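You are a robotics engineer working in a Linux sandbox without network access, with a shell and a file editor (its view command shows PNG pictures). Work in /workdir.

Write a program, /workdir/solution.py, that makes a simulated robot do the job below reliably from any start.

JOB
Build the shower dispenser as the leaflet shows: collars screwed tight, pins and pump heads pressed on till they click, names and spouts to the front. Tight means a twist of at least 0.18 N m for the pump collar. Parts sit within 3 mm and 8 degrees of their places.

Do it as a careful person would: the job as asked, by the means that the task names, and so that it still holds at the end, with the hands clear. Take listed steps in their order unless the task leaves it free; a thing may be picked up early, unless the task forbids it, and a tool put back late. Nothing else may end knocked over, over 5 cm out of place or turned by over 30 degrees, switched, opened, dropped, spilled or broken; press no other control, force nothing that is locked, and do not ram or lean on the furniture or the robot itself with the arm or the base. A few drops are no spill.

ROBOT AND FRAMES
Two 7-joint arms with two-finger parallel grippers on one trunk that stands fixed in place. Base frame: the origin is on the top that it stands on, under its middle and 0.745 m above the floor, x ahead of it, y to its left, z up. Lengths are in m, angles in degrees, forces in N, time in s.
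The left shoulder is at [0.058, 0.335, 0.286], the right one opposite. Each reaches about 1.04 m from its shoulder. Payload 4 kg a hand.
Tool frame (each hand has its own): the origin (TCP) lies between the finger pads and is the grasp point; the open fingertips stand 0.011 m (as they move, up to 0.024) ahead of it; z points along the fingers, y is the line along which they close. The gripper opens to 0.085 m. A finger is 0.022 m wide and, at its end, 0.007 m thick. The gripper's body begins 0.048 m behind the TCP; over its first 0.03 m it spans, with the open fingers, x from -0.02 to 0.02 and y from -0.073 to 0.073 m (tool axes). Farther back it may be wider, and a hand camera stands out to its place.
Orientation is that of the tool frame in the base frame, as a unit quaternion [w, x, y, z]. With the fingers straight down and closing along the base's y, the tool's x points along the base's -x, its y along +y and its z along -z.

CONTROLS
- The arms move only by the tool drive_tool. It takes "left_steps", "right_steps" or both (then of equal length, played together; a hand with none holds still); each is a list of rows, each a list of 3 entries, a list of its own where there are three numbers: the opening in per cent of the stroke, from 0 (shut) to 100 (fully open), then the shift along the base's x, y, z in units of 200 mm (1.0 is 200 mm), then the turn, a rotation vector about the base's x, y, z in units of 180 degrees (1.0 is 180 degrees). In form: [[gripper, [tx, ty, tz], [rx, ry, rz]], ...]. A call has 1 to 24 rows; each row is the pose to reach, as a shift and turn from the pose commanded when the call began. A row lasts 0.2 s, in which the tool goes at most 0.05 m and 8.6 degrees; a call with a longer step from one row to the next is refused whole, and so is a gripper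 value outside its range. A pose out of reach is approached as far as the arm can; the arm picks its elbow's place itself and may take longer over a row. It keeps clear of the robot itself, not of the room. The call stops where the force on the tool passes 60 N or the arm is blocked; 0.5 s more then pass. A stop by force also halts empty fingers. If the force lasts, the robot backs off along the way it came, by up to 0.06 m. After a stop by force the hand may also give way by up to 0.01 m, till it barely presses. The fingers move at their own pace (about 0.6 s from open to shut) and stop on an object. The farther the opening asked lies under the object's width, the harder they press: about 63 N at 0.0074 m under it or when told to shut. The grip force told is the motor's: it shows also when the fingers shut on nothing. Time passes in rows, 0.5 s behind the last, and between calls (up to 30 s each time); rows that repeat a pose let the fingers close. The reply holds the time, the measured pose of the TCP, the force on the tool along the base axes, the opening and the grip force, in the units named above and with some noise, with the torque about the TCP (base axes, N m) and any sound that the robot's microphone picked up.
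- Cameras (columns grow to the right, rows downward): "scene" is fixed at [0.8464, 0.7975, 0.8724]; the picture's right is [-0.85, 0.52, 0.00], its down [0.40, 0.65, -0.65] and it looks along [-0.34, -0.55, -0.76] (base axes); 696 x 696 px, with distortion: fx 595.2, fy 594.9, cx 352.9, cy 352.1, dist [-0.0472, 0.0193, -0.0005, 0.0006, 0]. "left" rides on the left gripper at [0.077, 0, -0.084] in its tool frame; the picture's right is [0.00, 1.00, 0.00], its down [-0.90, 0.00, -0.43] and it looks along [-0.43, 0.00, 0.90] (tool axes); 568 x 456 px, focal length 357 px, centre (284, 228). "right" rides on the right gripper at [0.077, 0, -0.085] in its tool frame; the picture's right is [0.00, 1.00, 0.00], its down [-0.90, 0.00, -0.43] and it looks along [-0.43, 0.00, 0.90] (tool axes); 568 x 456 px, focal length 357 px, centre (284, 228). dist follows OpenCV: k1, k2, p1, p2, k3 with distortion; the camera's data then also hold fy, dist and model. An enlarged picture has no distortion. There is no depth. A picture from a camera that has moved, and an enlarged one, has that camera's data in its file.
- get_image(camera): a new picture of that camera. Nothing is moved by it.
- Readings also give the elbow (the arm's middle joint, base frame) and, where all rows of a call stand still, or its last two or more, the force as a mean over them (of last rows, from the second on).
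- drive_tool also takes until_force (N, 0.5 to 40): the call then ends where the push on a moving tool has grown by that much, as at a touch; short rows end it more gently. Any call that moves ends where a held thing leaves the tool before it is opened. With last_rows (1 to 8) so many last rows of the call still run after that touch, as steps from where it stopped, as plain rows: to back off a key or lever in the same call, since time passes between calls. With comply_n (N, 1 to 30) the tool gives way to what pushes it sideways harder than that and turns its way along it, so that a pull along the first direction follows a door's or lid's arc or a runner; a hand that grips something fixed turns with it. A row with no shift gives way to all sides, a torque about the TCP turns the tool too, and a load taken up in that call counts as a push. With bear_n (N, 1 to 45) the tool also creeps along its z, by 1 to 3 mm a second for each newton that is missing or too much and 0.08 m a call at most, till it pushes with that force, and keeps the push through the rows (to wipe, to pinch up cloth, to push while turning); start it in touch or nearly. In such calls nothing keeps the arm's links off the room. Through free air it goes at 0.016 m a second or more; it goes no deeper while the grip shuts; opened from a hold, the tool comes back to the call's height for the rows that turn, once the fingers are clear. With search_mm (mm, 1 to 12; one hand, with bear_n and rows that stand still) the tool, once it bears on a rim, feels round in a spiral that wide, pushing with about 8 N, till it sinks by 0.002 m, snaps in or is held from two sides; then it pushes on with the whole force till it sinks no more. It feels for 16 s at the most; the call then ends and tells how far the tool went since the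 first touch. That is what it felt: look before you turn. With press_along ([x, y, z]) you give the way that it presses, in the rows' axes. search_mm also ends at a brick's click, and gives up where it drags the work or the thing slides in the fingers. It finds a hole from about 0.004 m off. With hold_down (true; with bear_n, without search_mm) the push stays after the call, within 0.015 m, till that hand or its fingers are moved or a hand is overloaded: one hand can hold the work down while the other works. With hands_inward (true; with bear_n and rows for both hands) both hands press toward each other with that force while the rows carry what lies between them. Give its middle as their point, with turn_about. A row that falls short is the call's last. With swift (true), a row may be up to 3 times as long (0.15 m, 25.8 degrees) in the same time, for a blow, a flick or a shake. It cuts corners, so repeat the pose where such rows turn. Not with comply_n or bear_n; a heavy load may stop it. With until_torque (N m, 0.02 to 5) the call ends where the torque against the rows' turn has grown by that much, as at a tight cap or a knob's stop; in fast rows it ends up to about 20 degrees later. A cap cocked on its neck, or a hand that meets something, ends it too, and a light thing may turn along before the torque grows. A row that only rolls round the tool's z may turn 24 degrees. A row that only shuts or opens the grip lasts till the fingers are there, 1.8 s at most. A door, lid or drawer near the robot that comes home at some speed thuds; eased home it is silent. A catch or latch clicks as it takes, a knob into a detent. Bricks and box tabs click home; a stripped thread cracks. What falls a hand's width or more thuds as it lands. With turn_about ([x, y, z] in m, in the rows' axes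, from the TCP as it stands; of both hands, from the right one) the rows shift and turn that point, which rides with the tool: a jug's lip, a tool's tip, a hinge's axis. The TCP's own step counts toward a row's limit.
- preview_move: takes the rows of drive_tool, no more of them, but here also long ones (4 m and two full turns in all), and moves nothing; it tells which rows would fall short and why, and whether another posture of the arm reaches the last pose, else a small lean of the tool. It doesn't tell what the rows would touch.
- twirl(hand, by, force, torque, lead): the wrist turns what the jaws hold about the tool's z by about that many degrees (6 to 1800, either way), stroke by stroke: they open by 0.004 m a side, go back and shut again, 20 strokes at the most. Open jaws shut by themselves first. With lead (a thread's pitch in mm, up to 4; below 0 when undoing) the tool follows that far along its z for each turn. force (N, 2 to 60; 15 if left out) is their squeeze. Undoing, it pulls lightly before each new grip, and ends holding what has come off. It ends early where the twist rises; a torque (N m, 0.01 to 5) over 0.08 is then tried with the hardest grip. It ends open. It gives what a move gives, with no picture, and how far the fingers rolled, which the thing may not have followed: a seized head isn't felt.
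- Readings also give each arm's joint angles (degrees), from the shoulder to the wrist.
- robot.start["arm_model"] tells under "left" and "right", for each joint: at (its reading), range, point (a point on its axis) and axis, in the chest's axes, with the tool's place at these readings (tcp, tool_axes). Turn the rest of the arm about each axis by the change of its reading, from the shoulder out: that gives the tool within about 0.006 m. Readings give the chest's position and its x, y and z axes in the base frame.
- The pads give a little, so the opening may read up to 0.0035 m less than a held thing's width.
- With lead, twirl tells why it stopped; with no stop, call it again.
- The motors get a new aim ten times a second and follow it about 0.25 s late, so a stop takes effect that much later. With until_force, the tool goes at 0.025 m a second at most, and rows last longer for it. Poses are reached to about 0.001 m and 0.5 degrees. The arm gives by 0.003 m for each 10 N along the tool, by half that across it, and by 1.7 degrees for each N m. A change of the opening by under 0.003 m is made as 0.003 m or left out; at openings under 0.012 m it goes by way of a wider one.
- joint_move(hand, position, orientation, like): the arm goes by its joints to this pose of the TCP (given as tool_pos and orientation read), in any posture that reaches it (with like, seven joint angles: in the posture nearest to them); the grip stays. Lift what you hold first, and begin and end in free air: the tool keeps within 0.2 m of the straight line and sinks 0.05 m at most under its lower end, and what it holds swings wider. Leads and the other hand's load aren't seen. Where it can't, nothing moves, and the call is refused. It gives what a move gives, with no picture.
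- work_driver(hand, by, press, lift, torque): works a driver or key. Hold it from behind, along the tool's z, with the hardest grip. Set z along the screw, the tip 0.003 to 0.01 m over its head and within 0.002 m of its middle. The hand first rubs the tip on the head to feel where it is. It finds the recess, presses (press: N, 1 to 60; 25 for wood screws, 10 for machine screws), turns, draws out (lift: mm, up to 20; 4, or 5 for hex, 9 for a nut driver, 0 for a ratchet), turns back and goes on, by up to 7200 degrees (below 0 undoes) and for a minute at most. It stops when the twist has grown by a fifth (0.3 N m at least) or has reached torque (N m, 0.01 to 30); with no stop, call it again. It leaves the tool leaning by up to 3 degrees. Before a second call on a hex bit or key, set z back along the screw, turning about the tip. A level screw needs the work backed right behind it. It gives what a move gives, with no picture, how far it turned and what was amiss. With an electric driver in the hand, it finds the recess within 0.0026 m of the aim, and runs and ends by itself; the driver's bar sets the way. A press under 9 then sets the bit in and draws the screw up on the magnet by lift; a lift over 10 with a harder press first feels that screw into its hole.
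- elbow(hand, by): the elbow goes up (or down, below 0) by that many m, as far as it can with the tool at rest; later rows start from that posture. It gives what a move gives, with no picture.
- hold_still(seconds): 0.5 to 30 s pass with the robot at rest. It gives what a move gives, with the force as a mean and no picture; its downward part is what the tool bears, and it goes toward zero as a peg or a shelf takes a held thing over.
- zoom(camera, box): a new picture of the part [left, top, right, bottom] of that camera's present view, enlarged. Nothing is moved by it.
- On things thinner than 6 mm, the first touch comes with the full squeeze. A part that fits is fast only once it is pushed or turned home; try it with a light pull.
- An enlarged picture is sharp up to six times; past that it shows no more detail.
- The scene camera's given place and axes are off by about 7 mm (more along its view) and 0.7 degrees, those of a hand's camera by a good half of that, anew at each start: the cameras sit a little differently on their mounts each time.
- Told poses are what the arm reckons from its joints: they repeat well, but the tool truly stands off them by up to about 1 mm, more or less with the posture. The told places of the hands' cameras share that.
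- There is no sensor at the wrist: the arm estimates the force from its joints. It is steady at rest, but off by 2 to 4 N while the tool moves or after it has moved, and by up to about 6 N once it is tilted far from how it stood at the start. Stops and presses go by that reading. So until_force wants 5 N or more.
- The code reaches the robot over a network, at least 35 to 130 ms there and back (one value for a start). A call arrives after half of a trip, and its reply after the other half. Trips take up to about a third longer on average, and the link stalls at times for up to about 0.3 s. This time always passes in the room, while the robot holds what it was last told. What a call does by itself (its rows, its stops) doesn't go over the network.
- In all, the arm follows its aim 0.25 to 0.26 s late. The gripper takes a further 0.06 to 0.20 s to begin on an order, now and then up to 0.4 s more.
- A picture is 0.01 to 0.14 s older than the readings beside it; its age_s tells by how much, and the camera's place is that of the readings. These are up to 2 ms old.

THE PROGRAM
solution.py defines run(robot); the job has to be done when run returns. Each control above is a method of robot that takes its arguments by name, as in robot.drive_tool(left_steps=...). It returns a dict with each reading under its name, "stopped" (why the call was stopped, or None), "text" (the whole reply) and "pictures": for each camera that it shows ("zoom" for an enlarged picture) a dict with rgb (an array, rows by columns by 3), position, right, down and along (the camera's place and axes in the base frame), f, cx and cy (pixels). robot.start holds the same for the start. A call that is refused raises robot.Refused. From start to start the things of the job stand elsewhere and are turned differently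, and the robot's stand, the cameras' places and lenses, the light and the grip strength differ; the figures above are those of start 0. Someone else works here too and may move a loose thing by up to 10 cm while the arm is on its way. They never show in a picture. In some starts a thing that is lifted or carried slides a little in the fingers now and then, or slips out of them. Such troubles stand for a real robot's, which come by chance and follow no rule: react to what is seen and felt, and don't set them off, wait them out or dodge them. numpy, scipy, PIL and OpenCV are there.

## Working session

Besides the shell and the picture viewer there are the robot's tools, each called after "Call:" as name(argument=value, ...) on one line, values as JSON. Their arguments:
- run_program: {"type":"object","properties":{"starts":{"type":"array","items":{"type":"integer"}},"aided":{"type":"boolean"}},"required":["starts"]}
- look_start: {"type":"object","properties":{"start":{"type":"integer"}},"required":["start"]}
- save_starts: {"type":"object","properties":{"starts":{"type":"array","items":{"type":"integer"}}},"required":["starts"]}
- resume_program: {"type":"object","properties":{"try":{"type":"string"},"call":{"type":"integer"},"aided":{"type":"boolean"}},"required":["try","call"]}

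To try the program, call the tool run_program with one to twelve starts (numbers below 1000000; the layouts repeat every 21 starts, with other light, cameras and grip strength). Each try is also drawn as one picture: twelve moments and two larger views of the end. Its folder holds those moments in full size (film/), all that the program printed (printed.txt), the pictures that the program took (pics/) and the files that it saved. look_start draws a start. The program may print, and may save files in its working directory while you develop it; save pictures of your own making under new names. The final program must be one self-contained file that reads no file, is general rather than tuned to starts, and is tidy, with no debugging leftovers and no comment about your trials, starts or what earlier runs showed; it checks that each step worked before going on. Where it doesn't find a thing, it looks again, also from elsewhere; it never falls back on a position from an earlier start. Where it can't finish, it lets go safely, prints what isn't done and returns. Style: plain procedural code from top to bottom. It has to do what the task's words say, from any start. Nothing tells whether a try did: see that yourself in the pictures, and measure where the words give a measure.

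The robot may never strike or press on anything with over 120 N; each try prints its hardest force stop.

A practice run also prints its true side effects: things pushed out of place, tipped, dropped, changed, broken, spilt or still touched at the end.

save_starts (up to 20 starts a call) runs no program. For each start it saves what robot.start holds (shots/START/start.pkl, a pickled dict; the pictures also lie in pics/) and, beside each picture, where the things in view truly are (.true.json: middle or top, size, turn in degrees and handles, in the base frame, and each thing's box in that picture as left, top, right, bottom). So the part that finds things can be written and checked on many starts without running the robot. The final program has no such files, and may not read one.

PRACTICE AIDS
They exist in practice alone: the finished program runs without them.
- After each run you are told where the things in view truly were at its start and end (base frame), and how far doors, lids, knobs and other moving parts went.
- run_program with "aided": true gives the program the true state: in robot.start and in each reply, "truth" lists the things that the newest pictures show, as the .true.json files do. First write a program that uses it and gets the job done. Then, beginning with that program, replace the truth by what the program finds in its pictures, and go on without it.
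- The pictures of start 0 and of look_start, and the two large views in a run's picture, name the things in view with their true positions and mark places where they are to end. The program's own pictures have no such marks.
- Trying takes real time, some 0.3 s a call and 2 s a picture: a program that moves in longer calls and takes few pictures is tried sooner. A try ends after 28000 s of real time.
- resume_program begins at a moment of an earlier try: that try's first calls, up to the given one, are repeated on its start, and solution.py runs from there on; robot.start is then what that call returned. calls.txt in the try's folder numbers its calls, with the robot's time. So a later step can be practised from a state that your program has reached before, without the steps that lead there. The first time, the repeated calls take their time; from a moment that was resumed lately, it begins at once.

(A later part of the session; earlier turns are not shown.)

```bash
cd /workdir/dev; cat p5_move.py p6_look.py
```

```text
# ---------------------------------------------------------------- what stands where

FIXED = {}
PARTS = []
CLOUDS = {}
TABLE = [box(-1500, 1500, -1500, 1500, -100, 0)], np.eye(4)


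def standing(*skip):
    """Solids and poses of all that is known to stand on the table, but for the given parts and their holders."""
    rest_of_kit = [p for p in PARTS if not any(p is s for s in skip)]
    return (list(FIXED.values()) + [(p['body']['solids'], p['pose']) for p in rest_of_kit if p['pose'] is not None]
            + [p['holder'] for p in rest_of_kit if p['holder']])


def support(point):
    """The height of the mat or the table under a point."""
    if 'mat' in FIXED and depth_in(MAT['solids'][0], apply(inverse(FIXED['mat'][1]), point) * [1, 1, 0] - [0, 0, 1]) > 0:
        return MAT_TOP
    return 0.0


def arm_points(hand, q):
    """Points along the upper arm, the forearm and the wrist for rows of joint angles."""
    T, points, _ = forward(hand, q)
    knots = [points[:, 1], points[:, 3], points[:, 5], T[:, :3, 3] - 200 * T[:, :3, 2]]
    spans = (np.linspace(0.35, 1, 7), np.linspace(0.1, 1, 8), np.linspace(0.3, 1, 3))
    return np.concatenate([a + k * (b - a) for a, b, span in zip(knots, knots[1:], spans) for k in span])


def arm_solids(hand):
    links = [box(x - 45, x + 45, y - 45, y + 45, z - 45, z + 45) for x, y, z in arm_points(hand, joints(hand))]
    return [(links, np.eye(4)), (HAND + fingers(width(hand)), tool(hand))]


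def robot_feet():
    return [(TRUNK, np.eye(4))] + [([rod(48, 0, 330, *arm['shoulder'][:2])], np.eye(4)) for arm in ARMS.values()]


def surroundings(part=None):
    """All that a hand has to keep clear of while it holds or grips the part, but for the other arm."""
    return standing(part) + ([part['holder']] if part and part['holder'] else []) + [TABLE] + robot_feet()


def obstacles(hand, part=None):
    return surroundings(part) + arm_solids(HANDS[hand == 'left'])


def hand_cloud(opening):
    """Points on the gripper in the tool frame, each with the room that it needs."""
    key = round(opening * 2) / 2
    if key not in CLOUDS:
        solids = fingers(key)
        tips = [s for s in solids if s['hi'][2] > fingertip(key) - 10]
        groups = (skin(tips, 3.5), 0), (skin([s for s in solids if s['hi'][2] < fingertip(key) - 10], 8), 2), (skin(HAND, 12), 6)
        CLOUDS[key] = np.vstack([np.column_stack([points, np.full(len(points), need)]) for points, need in groups])
    return CLOUDS[key]


def clearance(cloud, world, enough=25.0):
    """The least room between points, each with its need, and the solids of the world; enough at the most."""
    least, low, high = enough, (cloud[:, :3] - cloud[:, 3:]).min(0), (cloud[:, :3] + cloud[:, 3:]).max(0)
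    for solids, T in world:
        hull = bounds(solids)
        reach = apply(T, corners(hull))
        if (reach.min(0) > high + least).any() or (reach.max(0) < low - least).any():
            continue
        near = cloud[cloud[:, 2] - cloud[:, 3] < reach[:, 2].max() + least]
        local = apply(inverse(T), near[:, :3])
        close = -depth_in(hull, local) - near[:, 3] < least
        if close.any():
            least = min(least, *((-depth_in(s, local[close]) - near[close, 3]).min() for s in solids if not s['cut']))
    return float(least)


def part_cloud(part, step=6):
    points = skin(part['body']['solids'], step)
    return np.column_stack([points, np.zeros(len(points))])


def placed(cloud, poses):
    return np.vstack([np.column_stack([apply(T, cloud[:, :3]), cloud[:, 3]]) for T in poses])


def arm_cloud(hand, q):
    points = arm_points(hand, q)
    return np.column_stack([points, np.full(len(points), 60)])


# ---------------------------------------------------------------- moving

def drive(hand, poses, **options):
    """Lead the tool through the poses, one a row. Gives why it was stopped, or None."""
    arm = ARMS[hand]
    for first in range(0, len(poses), 24):
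        aim, chunk = arm['aim'], poses[first:first + 24]
        rows = [[float(np.clip(arm['opening'] / STROKE * 100, 0, 100)), ((T[:3, 3] - aim[:3, 3]) / 200).tolist(),
                 (rotvec(T[:3, :3] @ aim[:3, :3].T) / np.pi).tolist()] for T in chunk]
        stopped = command('drive_tool', **{hand + '_steps': rows}, **options)['stopped']
        arm['aim'] = tool(hand) if stopped else chunk[-1]
        if stopped:
            return stopped
    return None


def glide(hand, T, pace=35.0, **options):
    """Go straight to T, by pace mm a row."""
    start = ARMS[hand]['aim']
    far, turned = gap(start, T)
    count = int(max(far / pace, turned / 7)) + 1
    return drive(hand, [between(start, T, (k + 1) / count) for k in range(count)], **options)


def set_opening(hand, opening):
    ARMS[hand]['opening'] = float(np.clip(opening, 0, STROKE))
    drive(hand, [ARMS[hand]['aim']])


def swing(hand, q, halvings=2):
    """Go by the joints to the posture q, in halves where the whole way is refused. Gives why it was stopped, or None."""
    T = forward(hand, q)[0][0]
    x, y, z, w = Rotation.from_matrix(T[:3, :3]).as_quat()
    try:
        stopped = command('joint_move', hand=hand, position=(T[:3, 3] / 1000).tolist(), orientation=[w, x, y, z], like=q.tolist())['stopped']
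    except STATE['robot'].Refused:
        if not halvings:
            return 'refused'
        return swing(hand, (q + joints(hand)) / 2, halvings - 1) or swing(hand, q, halvings - 1)
    ARMS[hand]['aim'] = tool(hand) if stopped else T
    return stopped


def lifted(hand, q, level):
    """The posture like q with the tool at the level, drawn in toward the shoulder as far as its reach asks."""
    arm, T = ARMS[hand], forward(hand, q)[0][0]
    if level < T[2, 3] + 1:
        return q
    goal = raised(T, level - T[2, 3])
    wrist = goal[:3, 3] - arm['lengths'][2] * goal[:3, 2] - arm['shoulder']
    spare = np.sqrt(max((arm['lengths'][:2].sum() - 10) ** 2 - wrist[2] ** 2, 0)) - np.linalg.norm(wrist[:2])
    goal[:2, 3] += min(spare, 0) * unit(wrist[:2])
    for share in (0.33, 0.67, 1):
        q = settle(hand, np.atleast_2d(q), between(T, goal, share), 2)[0]
    return q


def way_room(hand, a, b, cloud, world):
    """The least room on the way by the joints from posture a to posture b."""
    path = a + np.linspace(0, 1, int(np.abs(b - a).max() / 3) + 4)[:, None] * (b - a)
    if room(hand, path).min() < 1:
        return -100.0
    least = clearance(arm_cloud(hand, path), world)
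    return least if least < 0 else min(least, clearance(placed(cloud, forward(hand, path)[0]), world))


def travel(hand, T, part=None):
    """Bring the tool to T over all that is known, with the part that it holds. Tells whether it got there."""
    world, here, start = obstacles(hand, part), tool(hand), joints(hand)
    cloud = hand_cloud(width(hand))[::3]
    if part:
        cloud = np.vstack([cloud, placed(part_cloud(part, 8), [part['grip']])])
    far, turned = gap(here, T)
    if far < 90 and turned < 25:
        end = settle(hand, start[None], T)[0]
        if room(hand, end) > 8 and way_room(hand, start, end, cloud, world) > (2 if far < 25 else 6):
            return not glide(hand, T)
    options, costs = postures(hand, T)
    options = options[np.argsort(costs + np.abs(options - start).max(1) / 150)]
    options = [q for q in options[:12] if clearance(arm_cloud(hand, q), world) > 0][:4]
    best, route = 2.0, None
    for level, end in itertools.product((0, 110, 145) * bool(part) + (180, 220, 270, 330, 400, 480), options):
        a, b = lifted(hand, start, level), lifted(hand, end, level)
        least = way_room(hand, a, b, cloud, world)
        if least > best and min(way_room(hand, start, a, cloud, world), way_room(hand, b, end, cloud, world)) > -6:
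            best, route = least, (a, b)
            if least > 16:
                break
    if route is None:
        return False
    if route[0] is not start and glide(hand, forward(hand, route[0])[0][0]):
        return False
    if swing(hand, route[1]):
        return False
    return not (gap(ARMS[hand]['aim'], T)[0] > 0.5 and glide(hand, T))


def park(hand):
    """Take an arm up and aside, out of the other arm's way and of the scene camera's view."""
    shoulder = ARMS[hand]['shoulder']
    T = shift(shoulder[0], shoulder[1], 430) @ turn('z', 70 * np.sign(shoulder[1])) @ shift(340, 0, 0) @ turn('z', 180) @ DOWN
    return gap(tool(hand), T)[0] < 5 or travel(hand, T)
# ---------------------------------------------------------------- looking

LENSES = {}
SURE, LIKELY = 0.72, 0.55


def lens(name):
    """A camera's whole view as the camera stands now, without a new picture."""
    return dict(LENSES[name], told=tool(name) @ MOUNT) if name in HANDS else LENSES[name]


def snap(name, points=None):
    """A new picture without distortion: the part of the view round the points, or all of it."""
    if not STATE['steady']:
        command('hold_still', seconds=0.5)
    whole = lens(name)
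    size = np.array(whole['rgb'].shape[1::-1], float)
    middle, half = size / 2, size / 2
    if points is not None:
        pixels = np.clip(project(whole, points), 0, size)
        half = size / 2 * np.clip((np.ptp(pixels, axis=0) / size).max() + 0.04, 1 / 6, 1)
        middle = np.clip((pixels.min(0) + pixels.max(0)) / 2, half, size - half)
    window = np.r_[middle - half, middle + half].round().astype(int).tolist()
    view = as_view(command('zoom', camera=name, box=window)['pictures']['zoom'], name)
    if name in HANDS:
        view['tool'] = frame(tool(name)[:3, 3], view['told'][:3, :3] @ MOUNT[:3, :3].T)
        view.update(told=view['tool'] @ MOUNT, blockers=[(fingers(width(name)), view['tool'])])
    else:
        view['blockers'] = arm_solids('left') + arm_solids('right') + robot_feet()
    if 'mat' in FIXED:
        h, w = view['rgb'].shape[:2]
        pixels = lattice(range(6, w, 12), range(6, h, 12))
        ground = on_level(view, pixels, MAT_TOP + 1)
        bare = depth_in(MAT['solids'][0], apply(inverse(FIXED['mat'][1]), ground) - [0, 0, 3]) > 0
        view['mat'] = pixels[bare & ~covered(view, ground, standing())]
    return view


def around(body, T, margin=6):
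    """The corners of a box round a shape."""
    return apply(T, corners(body, margin))


def correct_eye(view, seen, true):
    """Set a camera's mount right by a thing that it saw at one pose and that truly has another."""
    EYES[view['name']] = inverse(view['told']) @ true @ inverse(seen) @ camera(view)


def calibrate(hand):
    """Find how a hand's camera sits, from where it sees the finger pads at three openings."""
    pairs = []
    for opening in (30, 58, STROKE):
        set_opening(hand, opening)
        shown = pads(width(hand))
        view = snap(hand, around(shown, tool(hand), 5))
        pairs.append((dict(view, blockers=[]), pads(width(hand))))
    T = view['tool']
    shifts = lattice(np.arange(-12, 13), np.arange(-12, 13), np.arange(-12, 13, 2)) @ camera(view)[:3, :3].T
    scores = sum(scan(shot, shown, T, shifts, 0.8) for shot, shown in pairs[1:])
    trials = [fit(pairs, shift(*shifts[k]) @ T, (8, 8, 8, 0.5, 0.5, 0.5), (1.5, 1.2, 1, 0.6, 0.4), prior=T) for k in np.argsort(-scores)[:8]]
    seen, share, _ = fit(pairs, max(trials, key=lambda t: t[1])[0], (8, 8, 8, 1, 1, 1), (1, 0.7, 0.5, 0.4, 0.3, 0.3, 0.3), prior=T)
    correct_eye(view, seen, T)
    return share > 0.55


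def viewpoints(hand, point, distance, leans=(20, 0, 35)):
    """Tool poses from which the hand's camera looks at a point, the easiest to reach first."""
    world, found = obstacles(hand), []
    for lean, yaw in itertools.product(leans, range(0, 360, 30)):
        T = shift(*point) @ turn('z', yaw) @ DOWN @ turn('y', lean) @ inverse(MOUNT @ shift(0, 0, distance))
        q, cost = postures(hand, T)
        if len(q) and clearance(np.vstack([placed(hand_cloud(STROKE)[::3], [T]), arm_cloud(hand, q[0])]), world) > 15:
            if not covered(dict(name=hand, told=T @ MOUNT, blockers=[]), np.array([point]) + [0, 0, 30], [FIXED['leaflet']])[0]:
                found.append((cost[0] + np.abs(q[0] - joints(hand)).max() / 100 + leans.index(lean) * 0.7, T))
    return [T for _, T in sorted(found, key=lambda f: f[0])]


def look_from(point, distance, skip=0, leans=(20, 0, 35)):
    """Bring a hand's camera over a point, passing over the easiest views if told to. Gives the hand, or None."""
    for hand in sorted(HANDS, key=lambda h: abs(np.linalg.norm(ARMS[h]['shoulder'][:2] - point[:2]) - 450) - 150 * (h == STATE['busy'])):
        poses = viewpoints(hand, point, distance, leans)
        for T in (poses[skip:] + poses[:skip])[:3]:
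            if use(hand) and travel(hand, T):
                return hand
    return None


def use(hand):
    """Make a hand the working one, and park the other."""
    STATE['busy'] = hand
    return park(HANDS[hand == 'left'])


def set_base(T):
    WORK[:] = T
    FIXED['base'] = BASE['solids'] + STOPS, T


WORK = np.eye(4)


def find_workplace():
    """Find the mat, the dispenser's base and the leaflet, and set the scene camera right by the base."""
    view = snap('scene')
    score, mat = search(view, MAT, 'mat', shift(0, 0, MAT_TOP), range(0, 180, 3), np.array([400.0, 0]), 550)
    if score < 0.5:
        return False
    mat = fit([(view, MAT)], mat, (30, 30, 0, 0, 0, 5), (15, 10, 6, 4, 3))[0]
    near = snap('scene', around(MAT, mat, 0) * [0.6, 0.6, 1] + apply(mat, MAT['core']) * [0.4, 0.4, 0])
    tries = []
    for way in (mat, mat @ shift(*MAT['core']) @ turn('z', 180) @ shift(*-MAT['core'])):
        T = search(near, BASE, 'paper', shift(0, 0, MAT_TOP), heading(way[:, 0]) + np.arange(-12, 13, 4), apply(way, BASE['core']), 60)[1]
        if T is not None:
            T = fit([(near, BASE)], T, (9, 9, 0, 0, 0, 3), (4, 3, 2, 2, 1.5, 1))[0]
            tries.append((agreement(near, BASE, 'paper', T)[0], way, T))
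    score, mat, seen = max(tries, key=lambda t: t[0], default=(0, None, None))
    if score < LIKELY:
        return False
    close = snap('scene', around(BASE, seen))
    seen = fit([(close, BASE)], seen, (9, 9, 20, 1, 1, 2), (2, 2, 1.5, 1.2, 1, 0.7, 0.5, 0.5))[0]
    set_base(seen)
    FIXED['mat'] = MAT['solids'], mat
    if not find_leaflet(view):
        return False
    for attempt in range(3):
        hand = look_from(apply(WORK, BASE['core']), 300, 3 * attempt)
        if hand:
            above = snap(hand, around(BASE, WORK, 25))
            T = search(above, BASE, 'paper', shift(0, 0, MAT_TOP), heading(WORK[:, 0]) + np.arange(-4, 5, 2), apply(WORK, BASE['core']), 45)[1]
            if T is not None:
                T = fit([(above, BASE)], T, (9, 9, 2, 0.1, 0.1, 3), (4, 3, 2, 1.5, 1, 0.7, 0.5, 0.4))[0]
                if agreement(above, BASE, 'paper', T)[0] > LIKELY:
                    break
    else:
        return False
    set_base(shift(T[0, 3], T[1, 3], MAT_TOP) @ turn('z', heading(T[:, 0])))
    correct_eye(close, seen, WORK)
    mat = shift(*(WORK @ inverse(seen) @ mat)[:2, 3], MAT_TOP) @ turn('z', heading(WORK[:, 0]))
    FIXED['mat'] = MAT['solids'], fit([(view, MAT)], mat, (20, 20, 0, 0, 0, 3), (12, 8, 5, 3, 2))[0]
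    return find_leaflet(view)


def find_leaflet(view):
    FIXED.pop('leaflet', None)
    score, T = search(view, LEAFLET, 'paper', LEANING, heading(WORK[:, 0]) + np.arange(-24, 25, 2), apply(WORK, [-200, 0, 0]), 140)
    if score < 0.5:
        return False
    FIXED['leaflet'] = [box(-14, 3, -214, 214, -5, 302)], fit([(view, LEAFLET)], T, (20, 20, 0, 0, 0, 5), (10, 7, 5, 4, 3))[0]
    return True


def headings(part, way):
    """The turns about the vertical under which a part that lies in this way looks different."""
    if abs(way['pose'][2, 2]) < 0.99:
        return np.arange(0, 360, 7.5)
    return np.arange(0, 360 / part['turns'], 7.5) if part['turns'] else [0]


def refine(view, part, way, T, others):
    """Fit a part that lies in the given way to a view, from near its pose. Gives how well it agrees, and the pose."""
    body, core = way['body'], apply(T, part['core'])
    step = max(np.linalg.norm(body['hi'] - body['lo']) / 220, 0.5)
    shifts = step * lattice(range(-6, 7), range(-6, 7), [0])
    turned = [shift(*core) @ turn('z', yaw) @ shift(*-core) @ T for yaw in ((-4, -2, 0, 2, 4) if len(headings(part, way)) > 1 else (0,))]
    scores = np.array([scan(view, body, U, shifts, step, others) for U in turned])
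    row, column = np.unravel_index(scores.argmax(), scores.shape)
    lean = 4 if part['turns'] == 0 and abs(T[2, 2]) < 0.9 else 0.2
    T = fit([(view, body)], shift(*shifts[column]) @ turned[row], (5, 5, 0.4, lean, lean, 8), (1.6, 1.2, 0.9, 0.6, 0.4), others)[0]
    score, shown = agreement(view, body, part['colour'], T, others)
    return score * ramp(shown, 0.2, 0.75), T


def recognise(part, view, spot, radius):
    """How a part lies that a view shows within radius of a spot: how well it agrees, the way of lying, and the pose."""
    others, best, pixel = standing(part), (0.0, None, None), project(view, spot)
    cloud = part_cloud(part)
    for way, level in itertools.product(part['rests'], (MAT_TOP, 0.0)):
        pose = raised(way['pose'], level)
        centre = on_level(view, pixel, apply(pose, part['core'])[2])
        if level in [support(centre + d) for d in radius * lattice(SIDES, SIDES, [0])]:
            score, T = search(view, way['body'], part['colour'], pose, headings(part, way), centre, radius, others)
            if score > 0.35:
                score, T = refine(view, part, way, T, others)
                score -= 0.04 * (way is not part['rests'][0]) + 0.2 * (level > support(apply(T, part['core'])))
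                if score > best[0] and clearance(placed(cloud, [T]), others) > -4:
                    best = score, way, T
    return best


def read_label(part, view, T):
    """Of the four poses in which a name plate fills the same room as at T, the one that has its label where the view shows it."""
    eye, options = camera(view)[:3, 3], []
    before = WORK if part['pose'] is None else part['pose']
    for flip in (np.eye(4), turn('z', 180), turn('x', 180), turn('y', 180)):
        U = T @ shift(0, 0, 15) @ flip @ shift(0, 0, -15)
        facing = unit(apply(inverse(U), eye) - [0, 0, 15])[0]
        points = lattice([2.9 * np.sign(facing)], range(-15, 16, 2), LABEL_ROWS + [30 - z for z in LABEL_ROWS])
        pixels = project(view, apply(U, points))
        shown = in_picture(view, pixels) & ~covered(view, apply(U, points), standing(part) + [part['holder']] * bool(part['holder']))
        wrong = np.abs(1 - sample(likeness(view, part['colour']), pixels) - (facing > 0) * (points[:, 2] > 15))
        options.append((ramp(abs(facing), 0.15, 0.35) * np.mean(wrong * shown) + gap(U, before)[1] / 2000, U))
    return min(options, key=lambda option: option[0])[1]


def put_down(part, way, T, view=None):
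    """Note that a part lies at T."""
    if way and way['holder']:
        part['holder'] = way['holder'], T
    part.update(pose=read_label(part, view, T) if view and part['kind'] == 'plate' else T, rest=way)


def seek(part, view, spots):
    """Search a view for a part round the spots, and make sure of it in an enlarged picture."""
    others, best, tried = standing(part), (LIKELY, None), []
    size = np.linalg.norm(part['body']['hi'] - part['body']['lo'])
    spots = spots[in_picture(view, project(view, spots), -view['f'] * 80 / camera(view)[2, 3])]
    for way in part['rests']:
        hits = [search(view, way['body'], part['colour'], raised(way['pose'], support(c)), headings(part, way), c, TILE / 2, others) for c in spots]
        for score, T in sorted(hits, key=lambda h: -h[0])[:5]:
            if score < 0.42:
                break
            core = apply(T, part['core'])
            if all(np.linalg.norm(core - c) > 0.2 * size for c in tried) and refine(view, part, way, T, others)[0] > 0.4:
                tried.append(core)
                close = snap(view['name'], around(way['body'], T, 20))
                best = max(best, recognise(part, close, core, min(0.4 * size, 30)) + (close,), key=lambda b: b[0])
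                if best[0] > SURE:
                    break
        if best[0] > SURE:
            break
    if best[1] is not None:
        put_down(part, *best[1:])
    return best[1] is not None


TILE = 110.0


def tiles():
    """Spots that cover the mat, and spots that cover the table round it."""
    spots = WORK[:3, 3] + TILE * lattice(range(-7, 8), range(-7, 8), [0])
    outside = -depth_in(MAT['solids'][0], apply(inverse(FIXED['mat'][1]), spots))
    return spots[outside < 70], spots[(outside >= 70) & (outside < 290)]


def survey(parts):
    """Look for the parts with the scene camera, the big ones first."""
    if park('left') and park('right'):
        view = snap('scene', apply(WORK, lattice((-250, 220), (-560, 420), [0])))
        for spots in tiles():
            for part in sorted(parts, key=lambda p: -np.prod(p['body']['hi'] - p['body']['lo']) * (1 + 9 * (p['kind'] == 'bottle'))):
                if part['pose'] is None:
                    seek(part, view, spots)
```

```bash
cd /workdir/dev; cat p7_plan.py p8_work.py
```

```text
# ---------------------------------------------------------------- planning

HOVER = 70.0
LET_GO = 4.5
PAD_SPOTS = ((0, 99, 0), (0, 2.5, 1.5), (7, 4, 1.2), (-7, 4, 1.2), (9.5, 1.3, 3), (-9.5, 1.3, 3))
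GRASPS = {}
PLANNED = {}


def grasps(part):
    """All the ways to hold a part: the tool's poses and the fingertips' corners in the part's frame, the widths and the costs."""
    if part['kind'] not in GRASPS:
        rows = []
        for (point, yaw, across, depth), flip, tilt, (aside, deepest, extra) in itertools.product(part['grips'], (0, 180), range(-180, 180, 15), PAD_SPOTS):
            G = shift(*point) @ turn('z', yaw + flip) @ DOWN @ turn('y', tilt) @ shift(aside, 0, min(depth, deepest) - fingertip(across))
            tips = apply(G, lattice((-11, 11), (-across / 2, across / 2), [fingertip(across)]))
            rows.append((G, tips, across, extra + np.linalg.norm(point - part['core']) / 25 + across / 30))
        GRASPS[part['kind']] = [np.array(column) for column in zip(*rows)]
    return GRASPS[part['kind']]


def once(function, T, *arguments):
    """Work a thing out for a tool pose only once while a plan is made."""
    key = (function, (T[:3].round(2) + 0.0).tobytes()) + tuple(a for a in arguments if isinstance(a, (str, float)))
    if key not in PLANNED:
        PLANNED[key] = function(T, *arguments)
    return PLANNED[key]


def hand_room(T, across, opening, world):
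    """The least room for a hand that comes to T along its fingers and closes there from opening to across."""
    there = np.vstack([hand_cloud(opening), hand_cloud(across + 2)[::2]])
    least = clearance(placed(there, [T]), world, 5.0)
    if least < 0:
        return least
    return min(least, clearance(placed(hand_cloud(opening)[::2], [T @ shift(0, 0, -back) for back in (12, 35, HOVER)]), world, 5.0))


def way_in(T, across, world):
    """How wide to open for a grasp, and what the lack of room costs; None where there is no room."""
    options = []
    for spare in (16, 10, 6):
        least = hand_room(T, across, across + spare, world)
        if least > 0.35:
            options.append((1.5 / (0.5 + least) + 8 / spare, across + spare))
        if least > 0.9 or least < -6:
            break
    return min(options, default=None)


def release_height(T, across, drop, world):
    """How far over the pose T the hand has room to let go; None where that is more than drop."""
    height = 0.0
    while height <= drop:
        least = hand_room(raised(T, height), across, across + LET_GO, world)
        if least > 0.45:
            return height
        height += max(0.8 - least, 0.7)
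    return None


def arm_cost(T, hand, world):
    """What the easiest posture costs in which the arm reaches T and keeps clear."""
    other = [([rod(55, 0, 720, *ARMS[HANDS[hand == 'left']]['shoulder'][:2])], np.eye(4))]
    for q, cost in itertools.islice(zip(*postures(hand, T)), 8):
        if clearance(arm_cloud(hand, q), world + other, 1.0) > 0:
            return cost + 0.3 * np.abs(q - joints(hand)).max() / 90
    return np.inf


def lift_height(part):
    """How far a part has to rise to be out of its holder, or out of the dispenser."""
    if part['rest'] is None:
        return part['entry'] + 15
    return 15 + max([s['hi'][2] - part['body']['lo'][2] for s in part['rest']['holder']] + [10])


def goals_at(part, T, way=None):
    """The poses that leave a part the same as at T; way is how it lies there, None in its place."""
    limits = dict(entry=10, drop=2.0, lean=77) if way else {key: part[key] for key in ('entry', 'drop', 'lean')}
    return [dict(limits, pose=T @ turn('z', yaw), way=way) for yaw in np.arange(0, 360, 360 / (part['turns'] or 12))]


def landing(part, hand, G, across, goal, world):
    """What it costs to put a part that is held by G at a goal, and how high over it to let go."""
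    T = goal['pose'] @ G
    height = once(release_height, T, float(across), float(goal['drop']), world)
    if height is None:
        return np.inf, None
    return height / 8 + max(once(arm_cost, raised(T, up), hand, world) for up in (0, goal['entry'] + 35)), height


def best_leg(part, T, lift, goals, world, bound=np.inf):
    """The cheapest way, under the bound, to take a part that lies at T to one of the goals; None if there is none."""
    G, tips, across, price = grasps(part)
    upward = T[2, :3] @ G[:, :3, :3]
    usable = np.flatnonzero((upward[:, 2] < -0.22) & (np.abs(upward[:, 1]) < 0.6)
                            & (apply(T, tips)[..., 2].min(1) > support(apply(T, part['core'])) + 0.3))
    ends = np.array([goal['pose'][2, :3] for goal in goals]) @ G[usable, :3, :3]
    leans = [np.degrees(np.arccos(np.clip(-z, -1, 1))) for z in (upward[usable, 2:], ends[..., 2])]
    plain = price[usable, None] + sum(lean / 20 + (lean / 45) ** 2 for lean in leans)
    plain[(leans[1] > goals[0]['lean']) | (np.abs(ends[..., 1]) > 0.15)] = np.inf
    best, with_part = None, world + [(part['body']['solids'], T)]
    for row, column in zip(*np.unravel_index(np.argsort(plain, axis=None), plain.shape)):
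        i, goal = usable[row], goals[column]
        if plain[row, column] + 0.8 >= bound:
            break
        hold = T @ G[i]
        opening = once(way_in, hold, float(across[i]), with_part)
        for hand in HANDS * (opening is not None):
            cost = plain[row, column] + opening[0] + (hand != STATE['busy']) + 6 * ((hand, i) in part['failed'])
            if cost < bound:
                cost += max(once(arm_cost, pose, hand, world) for pose in (hold, hold @ shift(0, 0, -HOVER), raised(hold, lift)))
            if cost < bound:
                more, height = landing(part, hand, G[i], across[i], goal, world)
                if cost + more < bound:
                    bound = cost + more
                    best = dict(cost=bound, hand=hand, index=i, G=G[i], across=across[i], opening=opening[1], goal=goal, height=height)
    return best


def free_spots(world, count=2):
    """Places on the mat that have the most room round them."""
    spots = apply(FIXED['mat'][1], lattice(range(-20, 170, 25), range(-330, 331, 30), [0]))
    things = [thing for thing in world if thing is not FIXED['mat'] and thing is not TABLE]
    worth = np.array([clearance(np.column_stack([p + [[0, 0, 5], [0, 0, 40]], [0, 0]]), things, 95.0) for p in spots])
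    worth -= 0.04 * np.linalg.norm(spots - WORK[:3, 3], axis=1)
    chosen = []
    for _ in range(count):
        chosen.append(spots[worth.argmax()])
        worth[np.linalg.norm(spots - chosen[-1], axis=1) < 130] = -1e3
    return chosen


def stopovers(part, world):
    """Poses on the mat in which a part could be put down on its way, each with its way of lying."""
    cloud, things = part_cloud(part), [thing for thing in world if thing is not FIXED['mat'] and thing is not TABLE]
    for spot, way in itertools.product(free_spots(world), part['rests']):
        if not way['holder'] and not way.get('rare'):
            core = apply(way['pose'], part['core'])
            for yaw in headings(part, way)[::4]:
                T = shift(*spot) @ turn('z', yaw + heading(WORK[:, 0])) @ shift(-core[0], -core[1], 0) @ way['pose']
                points = placed(cloud, [T])
                if clearance(points, things) > 6 and all(support(p) for p in points[::40, :3]):
                    yield T, way


def plan(part):
    """The next leg of a part's way: straight to its place, or else to a stopover from which it can go on."""
    PLANNED.clear()
    world, home, lift = surroundings(part), goals_at(part, WORK @ part['place']), lift_height(part)
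    best = best_leg(part, part['pose'], lift, home, world)
    bound = best['cost'] - 8 if best else np.inf
    for T, way in stopovers(part, world) if bound > 8 else ():
        first = best_leg(part, part['pose'], lift, goals_at(part, T, way), world, bound - 3)
        if first:
            second = best_leg(part, T, 25, home, world, bound - first['cost'])
            cost = first['cost'] + (second['cost'] if second else 40 + angle(T[:3, 2], [0, 0, 1]) / 3)
            if cost < bound:
                best, bound = first, cost
    return best
# ---------------------------------------------------------------- picking up

def inspect(part, hand):
    """Look at a part from where the hand stands and note how it lies. Tells whether it is where it was thought to be."""
    before = part['pose']
    view = snap(hand, around(part['body'], before, 22))
    score, way, T = recognise(part, view, apply(before, part['core']), 12)
    if score < SURE or part['rest'] is None:
        free = fit([(view, part['body'])], before, (3, 3, 3, 5, 5, 5), others=standing(part))[0]
        agrees = agreement(view, part['body'], part['colour'], free, standing(part))[0]
        if agrees > score + 0.1 * (part['rest'] is not None):
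            score, way, T = agrees, None, free
    if score > LIKELY:
        put_down(part, way, T, view)
        return True
    part['pose'] = None
    seek(part, snap(hand), before[:3, 3] + TILE * lattice((-1, 0, 1), (-1, 0, 1), [0]))
    return False


def find(part):
    """Look for a part that is not where it was: with the scene camera, then from above."""
    survey([part])
    for skip, y in itertools.product((0, 4), (0, -250, 250, -480, 480)):
        if part['pose'] is None:
            hand = look_from(apply(WORK, [50, y, 0]), 380, skip)
            if hand:
                view = snap(hand)
                any(seek(part, view, spots) for spots in tiles())
    return part['pose'] is not None


def open_to(hand, opening):
    if abs(opening - ARMS[hand]['opening']) > 2:
        set_opening(hand, opening)


def back_off(hand):
    """Draw the hand back along its fingers."""
    T = ARMS[hand]['aim']
    return glide(hand, T @ shift(0, 0, -20), 10) or glide(hand, T @ shift(0, 0, -HOVER))


def come_over(part):
    """Plan a part's next leg, and bring the hand over the part till a close look bears the plan out. Gives the leg, or None."""
    seen = False
    for _ in range(6):
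        leg = plan(part) if part['pose'] is not None or find(part) else None
        if leg is None:
            return None
        hand, hover = leg['hand'], part['pose'] @ leg['G'] @ shift(0, 0, -HOVER)
        far, turned = gap(tool(hand), hover)
        if seen and far < 15 and turned < 12:
            return leg
        open_to(hand, leg['opening'])
        arrived = use(hand) and travel(hand, hover)
        if not arrived:
            part['failed'].add((hand, leg['index']))
        seen = arrived and inspect(part, hand)
    return None


def take(part, leg):
    """Grip a part and lift it. Tells whether the hand has it."""
    hand, across, hold = leg['hand'], leg['across'], part['pose'] @ leg['G']
    open_to(hand, leg['opening'])
    stopped = glide(hand, hold @ shift(0, 0, -30), 20) or glide(hand, hold, 4.5, until_force=7)
    missed = apply(inverse(hold), tool(hand)[:3, 3])
    if missed[2] > -1.5:
        set_opening(hand, across - part['squeeze'])
        if across - 4 < width(hand) < across + 3:
            lift = lift_height(part)
            part.update(grip=shift(-missed[0], 0, -missed[2]) @ inverse(leg['G']), pose=None)
            T = ARMS[hand]['aim']
            return not (glide(hand, raised(T, 12), 6) or glide(hand, raised(T, lift), 25))
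        set_opening(hand, leg['opening'])
    part['failed'].add((hand, leg['index']))
    back_off(hand)
    return False


# ---------------------------------------------------------------- putting down

def held(part, view):
    return view['tool'] @ part['grip']


def look_in_hand(part, view):
    """See how a part sits in the fingers. Tells whether it is there."""
    body, axes, expected = part['body'], view['tool'], held(part, view)
    T = fit([(view, body)], expected, (1.5, 0.3, 0.5, 0.7, 1.5, 1), (1.5, 1.2, 0.8, 0.5, 0.3, 0.3), axes=axes)[0]
    score = agreement(view, body, part['colour'], T)[0]
    if score < SURE or gap(T, expected)[0] > 1.5:
        shifts = lattice(range(-8, 9), [0], range(-10, 15)) @ axes[:3, :3].T
        pivot = axes @ shift(0, 0, 14)
        turned = [pivot @ turn('y', tilt) @ inverse(pivot) @ expected for tilt in range(-30, 31, 3)]
        scores = np.array([scan(view, body, U, shifts, 0.8) for U in turned]) - 0.004 * np.linalg.norm(shifts, axis=1)
        for row in np.argsort(-scores.max(1))[:4]:
            U = shift(*shifts[scores[row].argmax()]) @ turned[row]
            U = fit([(view, body)], U, (3, 0.3, 3, 0.7, 4, 1), (1.5, 1.2, 0.8, 0.5, 0.3, 0.3), axes=axes)[0]
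            agrees = agreement(view, body, part['colour'], U)[0] - 0.03
            if agrees > score:
                score, T = agrees, U
    if score > 0.4:
        part['grip'] = inverse(axes) @ T
    return score > 0.4


def sight_base(views, hiding):
    """The pose of the dispenser's base as a hand's camera sees it from where it stands."""
    others = [thing for thing in hiding if thing is not FIXED['base']]
    return fit([(view, BASE) for view in views], WORK, (3, 3, 1.5, 0.15, 0.15, 1), (2.5, 1.8, 1.2, 0.8, 0.5, 0.4), others)[0]


def sight_place(part, hand):
    """Look at a held part and at its place. Gives the shift from where the place was thought to be, or None if the part is gone."""
    place, below = WORK @ part['place'], part['onto']
    mouth = raised(place, min(part['entry'], 30))
    wide = snap(hand, around(BASE, WORK))
    close = snap(hand, np.vstack([around(part['body'], tool(hand) @ part['grip']), around(part['body'], mouth)]))
    if not look_in_hand(part, close):
        return None
    in_hand = [(part['body']['solids'], held(part, close))]
    error = sight_base([wide, close], standing() + in_hand) @ inverse(WORK)
    if below:
        expected = error @ below['pose']
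        T = fit([(close, below['body'])], expected, (2, 2, 0.1, 0.2, 0.2, 0.5), (2, 1.5, 1, 0.6, 0.4, 0.3), standing(below) + in_hand)[0]
        top = [0, 0, below['body']['hi'][2]]
        error = shift(*(apply(T, top) - apply(error @ WORK @ below['place'], top))[:2], 0) @ error
    return error


def choose_goal(part, leg):
    """Keep a leg's goal if the part can go there as it now sits in the fingers, or else choose a stopover. Tells whether there is one."""
    PLANNED.clear()
    world, G = surroundings(part), inverse(part['grip'])
    stops = (goal for T, way in stopovers(part, world) for goal in goals_at(part, T, way))
    for goals in ([leg['goal']], stops):
        options = [(*landing(part, leg['hand'], G, leg['across'], goal, world), goal) for goal in goals if (goal['pose'] @ G)[2, 2] < -0.22]
        cost, height, goal = min(options, key=lambda o: o[0] + angle((o[2]['pose'] @ G)[:3, 2], [0, 0, -1]) / 20, default=(np.inf, 0, None))
        if cost < np.inf:
            leg.update(goal=goal, height=height)
            return True
    return False


def let_go(hand, across):
    set_opening(hand, across + LET_GO)
    back_off(hand)


def put(part, leg):
    """Carry a part to its leg's goal and let it go there. Tells whether that was done."""
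    hand = leg['hand']
    for attempt in range(5):
        goal = leg['goal']
        if not travel(hand, raised(goal['pose'] @ inverse(part['grip']), goal['entry'] + 30), part):
            return False
        if goal['way']:
            error = np.eye(4) if look_in_hand(part, snap(hand, around(part['body'], tool(hand) @ part['grip'], 15))) else None
        else:
            error = sight_place(part, hand)
        if error is None or not choose_goal(part, leg):
            return False
        if leg['goal'] is not goal:
            continue
        T = error @ goal['pose'] @ inverse(part['grip'])
        if glide(hand, raised(T, goal['entry'] + 6), 12):
            return False
        glide(hand, raised(T, leg['height']), 4, until_force=7)
        short = tool(hand)[2, 3] - T[2, 3]
        log('short', short)
        if short < goal['drop'] + 1:
            let_go(hand, leg['across'])
            part['grip'] = None
            put_down(part, goal['way'], goal['pose'])
            return True
        glide(hand, raised(T, goal['entry'] + 30), 15)
    return False


def measure(part, hand):
    """Look at a part that was put into the dispenser, and note its pose. Gives how far it is off its place, in mm and degrees."""
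    expected = part['pose']
    wide, close = snap(hand, around(BASE, WORK)), snap(hand, around(part['body'], expected, 12))
    error = sight_base([wide, close], standing()) @ inverse(WORK)
    T = fit([(close, part['body'])], error @ expected, (1, 1, 5, 3, 3, 3), others=standing(part))[0]
    log('measure', _s(inverse(error) @ T), _s(error @ WORK), agreement(close, part['body'], part['colour'], T, standing(part)))
    part['pose'] = inverse(error) @ T
    return gap(part['pose'], expected)
```

```bash
cd /workdir/dev; cat x0.py x1.py dv.py ov.py tp.py sub.py build.py
```

```text
import pickle as _pk,time as _tm,sys as _sys,traceback as _tb
import warnings;warnings.filterwarnings('ignore')
np.set_printoptions(precision=2,suppress=True,linewidth=170)
_LOG=open('log.txt','w');_TXT=open('texts.txt','w');_N=dict(calls=0,pic=0,depth=0)
def six(T): return np.r_[T[:3,3],Rotation.from_matrix(T[:3,:3]).as_euler('xyz',degrees=True)]
def log(*a): print('%4d %6.1f'%(_N['calls'],STATE['reply']['time_s']),' '*_N['depth'],*a,file=_LOG,flush=True)
def _s(v):
    if isinstance(v,dict) and set(v)=={'pose','holder','body'}: return 'way%d'%[i for k in KINDS.values() for i,w in enumerate(k['rests']) if w is v][0]
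    if isinstance(v,dict): return v.get('name') or ('{'+','.join('%s:%s'%(k,_s(x)) for k,x in v.items() if k not in('body','holder','solids'))+'}' if 'P' not in v else 'body')
    if isinstance(v,np.ndarray) and v.shape==(4,4): return 'W'+str(six(inverse(WORK)@v).round(1))
    if isinstance(v,np.ndarray) and v.size>12: return 'arr%s'%(v.shape,)
    if isinstance(v,list) and len(v)>5: return 'list'
    if isinstance(v,(tuple,list)): return '('+','.join(_s(x) for x in v[:6])+')'
    if isinstance(v,float): return '%.2f'%v
    return str(v)
def _trace(name):
    f=globals()[name]
    def g(*a,**k):
        t=_tm.process_time();_N['depth']+=1
        try: r=f(*a,**k)
        finally: _N['depth']-=1
        log(name,' '.join(_s(x) for x in a),'->',_s(r),'cpu%.1f'%(_tm.process_time()-t));return r
    globals()[name]=g
_command=command
def command(name,**k):
    _N['calls']+=1
    try: r=_command(name,**k)
    except STATE['robot'].Refused as e: log('REFUSED',name,e);raise
    extra={a:b for a,b in r.items() if not a.startswith(('left_','right_','chest')) and a not in('text','pictures','time_s','truth') and b}
    h=STATE['busy']
    if name not in('zoom',): print(_N['calls'],name,{a:b for a,b in k.items() if 'steps' not in a},r['text'],file=_TXT,flush=True)
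    extra={a:b for a,b in extra.items() if 'joints allow' not in a}
    if extra and name!='zoom': log('##',name,extra,r[h+'_ft_force'],r[h+'_gripper_width'],r[h+'_gripper_force'])
    if r.get('truth'): _N['truth']=r['truth']
    return r
_snap=snap
def snap(*a):
    v=_snap(*a);_N['pic']+=1;v['id']=_N['pic']
    _pk.dump(dict(view={k:x for k,x in v.items() if k not in('soft','rgb','like')},jpg=cv2.imencode('.jpg',v['rgb'],[1,96,cv2.IMWRITE_JPEG_SAMPLING_FACTOR,cv2.IMWRITE_JPEG_SAMPLING_FACTOR_444])[1],call=_N['calls'],truth=_N.get('truth'),state=_state(),reply={k:x for k,x in STATE['reply'].items() if k!='pictures'}),open('v%03d.pkl'%v['id'],'wb'))
    log('snap',v['name'],'#%d'%v['id'],'f%.0f'%v['f']);return v
def _state():
    return dict(EYES=dict(EYES),FIXED=dict(FIXED),WORK=WORK.copy(),ARMS={h:dict(a) for h,a in ARMS.items()},busy=STATE['busy'],parts=[dict({k:x for k,x in p.items() if k not in KINDS[p['kind']] and k not in('rest','onto')},rest=None if p['rest'] is None else [i for i,w in enumerate(p['rests']) if w is p['rest']]) for p in PARTS])
def _parts():
    for p in PARTS: log(p['name'],_s(p['pose']),[i for i,w in enumerate(p['rests']) if w is p['rest']],p['done'])
for _n in 'calibrate travel look_from find_workplace recognise seek survey inspect find take put look_in_hand sight_place choose_goal set_opening'.split(): _trace(_n)
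_plan=plan
def plan(p):
    t=_tm.process_time();l=_plan(p)
    log('plan',p['name'],l and (l['hand'],'%.1f'%l['cost'],l['opening'],_s(p['pose']@l['G']),_s(l['goal']['pose']@l['G']),'%.1f'%l['height'],bool(l['goal']['way'])),'cpu%.1f'%(_tm.process_time()-t));return l
def begin(robot):
    STATE.update(robot=robot,reply=robot.start,steady=False,busy='left');read_arms(robot.start)
    LENSES.update({n:as_view(p,n) for n,p in robot.start['pictures'].items()});PARTS[:]=kit()
    for h in HANDS: glide(h,raised(tool(h),430-tool(h)[2,3]))
    for h in HANDS: park(h)
    for h in HANDS: calibrate(h);log(six(EYES[h]))
    assert find_workplace()
    log(six(WORK),six(EYES['scene']),_s(FIXED['mat'][1]),_s(FIXED['leaflet'][1]))
    survey(PARTS)
    tubes=[new_part('tube','tube','wood') for p in PARTS if p['kind']=='pin' and not p['holder']]
    for t in tubes: t['done']=True
    PARTS.extend(tubes)
    if tubes: survey(tubes)
    _parts()
def run(robot):
    begin(robot)
    for part in PARTS[:10]:
        log('=====',part['name'])
        for attempt in range(3):
            leg=come_over(part)
            if not leg: return
            if take(part,leg):
                if not put(part,leg): return
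                if not leg['goal']['way']:
                    log(measure(part,leg['hand']));break
    print('cpu',_tm.process_time())
import itertools,numpy as np,cv2,pickle,glob,sys,time
from scipy.spatial.transform import Rotation
from PIL import Image
np.set_printoptions(precision=2,suppress=True,linewidth=170)
for _f in sorted(glob.glob('/workdir/dev/p[1-8]*.py')): exec(compile(open(_f).read(),_f,'exec'))
def load(d,n,ks=None):
    D=pickle.load(open(f'{d}/{n}.pkl','rb'))
    return [dict(as_view(p,D['hand']),r=D['r']) for k,p in enumerate(D['pics']) if ks is None or k in ks]
def draw(view,items,others=(),s=1):
    im=cv2.resize(view['rgb'],None,fx=s,fy=s,interpolation=cv2.INTER_CUBIC)
    for body,T in items:
        X,px,n,o,i=edge_points(view,body,T,others)
        for p,oo in zip((px+.5)*s-.5,o): cv2.circle(im,tuple(int(round(a*16)) for a in p),8,(255,255,0) if oo else (255,0,255),-1,cv2.LINE_8,4)
    return im
def mont(ims,cols,out='/workdir/m.png',scale=1):
    h=max(i.shape[0] for i in ims);w=max(i.shape[1] for i in ims)
    M=np.zeros((h*((len(ims)+cols-1)//cols),w*cols,3),'u1')
    for k,i in enumerate(ims): M[k//cols*h:k//cols*h+i.shape[0],k%cols*w:k%cols*w+i.shape[1]]=i
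    if scale!=1: M=cv2.resize(M,None,fx=scale,fy=scale,interpolation=cv2.INTER_AREA)
    Image.fromarray(M).save(out)
def six(T): return np.r_[T[:3,3],Rotation.from_matrix(T[:3,:3]).as_euler('xyz',degrees=True)]
def joint(items,reaches,eye='left',fixeye=False):
    """items: list of dict(views, make(params)->shape, par{}, free[], T, spread)"""
    for reach in reaches:
        n=6+sum(6+len(it.get('free',[])) for it in items);H=np.zeros((n,n));g=np.zeros(n);k=6;st=[]
        H[:6,:6]=np.diag(np.array([10,10,10,.02,.02,.02])**-2.)*(1e12 if fixeye else 1)
        for it in items:
            free=it.get('free',[]);par=it.get('par',{});b=it['make'](**par);T=it['T'];m=6+len(free);db=[]
            for f in free:
                for e in (.002,-.002):
                    b2=it['make'](**dict(par,**{f:par[f]+e}))
                    if len(b2['P'])==len(b['P']):break
                else: b2=b
                db.append((b2,e))
            ws=[]
            for v in it['views']:
                X,way,e,w,idx=edge_rows(v,b,T,reach,it.get('others',()))
                if not len(X):continue
                C=camera(v);wl=way@C[:3,:3]
                J=np.zeros((len(X),n));J[:,:6]=-np.c_[wl,np.cross(apply(inverse(C),X),wl)]
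                J[:,k:k+6]=np.c_[way,np.cross(X-T[:3,3],way)]
                for j,(b2,eps) in enumerate(db):
                    out=unit(X-apply(T,b['P'][idx]))
                    J[:,k+6+j]=((((b2['P']-b['P'])[idx]@T[:3,:3].T)+out*(b2['radius']-b['radius'])[idx,None])*way).sum(1)/eps
                ww=w/(.35+.5*reach)**2;H+=J.T@(J*ww[:,None]);g+=J.T@(ww*e);ws.append(np.c_[w,e])
            sp=np.array(it.get('spread',[5]*6),float);sp[3:]=np.radians(sp[3:])
            H[k:k+m,k:k+m]+=np.diag(np.r_[np.maximum(sp,1e-6),np.full(len(free),1.)]**-2);k+=m
            ws=np.vstack(ws);st.append((round(np.minimum(ws[:,0]*2.5,1).mean(),2).item(),round(np.sqrt((ws[:,0]*ws[:,1]**2).sum()/ws[:,0].sum()),3).item()))
        x=np.linalg.solve(H,g);sd=np.sqrt(np.diag(np.linalg.inv(H)));EYES[eye]=EYES.get(eye,np.eye(4))@nudge(np.eye(4),x[:6]);k=6
        for it in items:
            it['T']=nudge(it['T'],x[k:k+6]);k+=6;it['sd']={}
            for f in it.get('free',[]): it['par'][f]+=x[k];it['sd'][f]=sd[k];k+=1
    print('eye',six(EYES[eye]),st)
    for it in items: print('  ',it.get('name',''),six(it['T']),' '.join('%s=%.2f(%.2f)'%(f,it['par'][f],it['sd'][f]) for f in it.get('free',[])))
import warnings;warnings.filterwarnings('ignore')
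def rundir(r): return '/workdir/runs/'+r if isinstance(r,str) and not r.startswith('/') else r
def getv(r,n,restore=True):
    D=pickle.load(open('%s/v%03d.pkl'%(rundir(r),n),'rb'));rgb=cv2.imdecode(D['jpg'],1)
    v=dict(D['view'],rgb=rgb,like={},soft=cv2.GaussianBlur(np.sqrt(rgb.astype(np.float32)+12)*20,(0,0),0.8))
    if restore:
        s=D['state'];EYES.clear();EYES.update(s['EYES']);FIXED.clear();FIXED.update(s['FIXED']);WORK[:]=s['WORK'];ARMS.update(s['ARMS']);STATE.update(reply=D['reply'],busy=s['busy'])
        PARTS[:]=kit()
        PARTS.extend(new_part('tube','tube','wood') for _ in s['parts'][len(PARTS):])
        for p,q in zip(PARTS,s['parts']): p.update({k:x for k,x in q.items() if k not in('place',)},rest=None if q['rest'] is None or not q['rest'] else p['rests'][q['rest'][0]])
    return v
def nlast(r): return len(glob.glob(rundir(r)+'/v*.pkl'))
def W(T): return six(inverse(WORK)@T).round(1)
def P(name): return [p for p in PARTS if p['name'].startswith(name)][0]
# ov.py run:view[:zoomscale] ... -> montage with the known parts drawn (state as of the NEXT view if there is one)
exec(open('/workdir/dev/dv.py').read())
ims=[];raw='raw' in sys.argv;cols=int(([a[1:] for a in sys.argv if a[0]=='c' and a[1:].isdigit()]+[3])[0]);sc=float(([a[1:] for a in sys.argv if a[0]=='s' and a[1].isdigit()]+[1])[0])
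for a in sys.argv[1:]:
    if ':' not in a: continue
    r,ks=a.split(':')
    for k in ks.split(','):
        k=int(k);k=k if k>0 else nlast(r)+k+1
        v=getv(r,k)
        if k<nlast(r): getv(r,k+1)
        items=[(p['body'],p['pose']) for p in PARTS if p['pose'] is not None]+[(BASE,WORK)]
        im=v['rgb'].copy() if raw else draw(v,items,[x for x in standing()])
        cv2.putText(im,'%s #%d'%(r[-7:],k),(4,14),0,.45,(255,0,0),1);ims.append(im)
mont(ims,min(cols,len(ims)),scale=sc)
exec(open('/workdir/dev/dv.py').read())
for r in sys.argv[1:]:
    getv(r,nlast(r));print('==',r)
    for p in PARTS:
        if p['pose'] is None or p['place'] is None: continue
        for leg_no in range(4):
            t=time.time();leg=plan(p)
            if not leg: print(p['name'],'NO PLAN',W(p['pose']),'%.1fs'%(time.time()-t));break
            a=p['pose']@leg['G'];b=leg['goal']['pose']@leg['G']
            f=lambda T:'%s lean%2.0f x%4.0f'%(W(T)[:3].round(),angle(T[:3,2],[0,0,-1]),heading((inverse(WORK)@T)[:,0]))
            print('%-14s'%p['name'][:14],leg['hand'][0],'c%.1f'%leg['cost'],'open',leg['opening'],f(a),'->',f(b),'h%.1f'%leg['height'],'STOP' if leg['goal']['way'] else '','%.1fs'%(time.time()-t))
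            STATE['busy']=leg['hand'];p.update(pose=leg['goal']['pose'],rest=leg['goal']['way'])
            if not leg['goal']['way']: break
        p.update(pose=WORK@p['place'],rest=None)
def sub(f,a,b):
    f='/workdir/dev/'+f;s=open(f).read(); assert s.count(a)==1,(f,a,s.count(a)); open(f,'w').write(s.replace(a,b))
def between_(f,a,b,new):
    f='/workdir/dev/'+f;s=open(f).read();i=s.index(a);j=s.index(b,i) if b else len(s);open(f,'w').write(s[:i]+new+s[j:])
"""build.py [extra files]: parts p0..p8 plus p9 (or the given files) -> solution.py"""
import sys,glob
fs=sorted(glob.glob('/workdir/dev/p[0-8]*.py'))+(sys.argv[1:] or glob.glob('/workdir/dev/p9*.py'))
open('/workdir/solution.py','w').write('\n\n\n'.join(open(f).read().strip('\n') for f in fs)+'\n')
```

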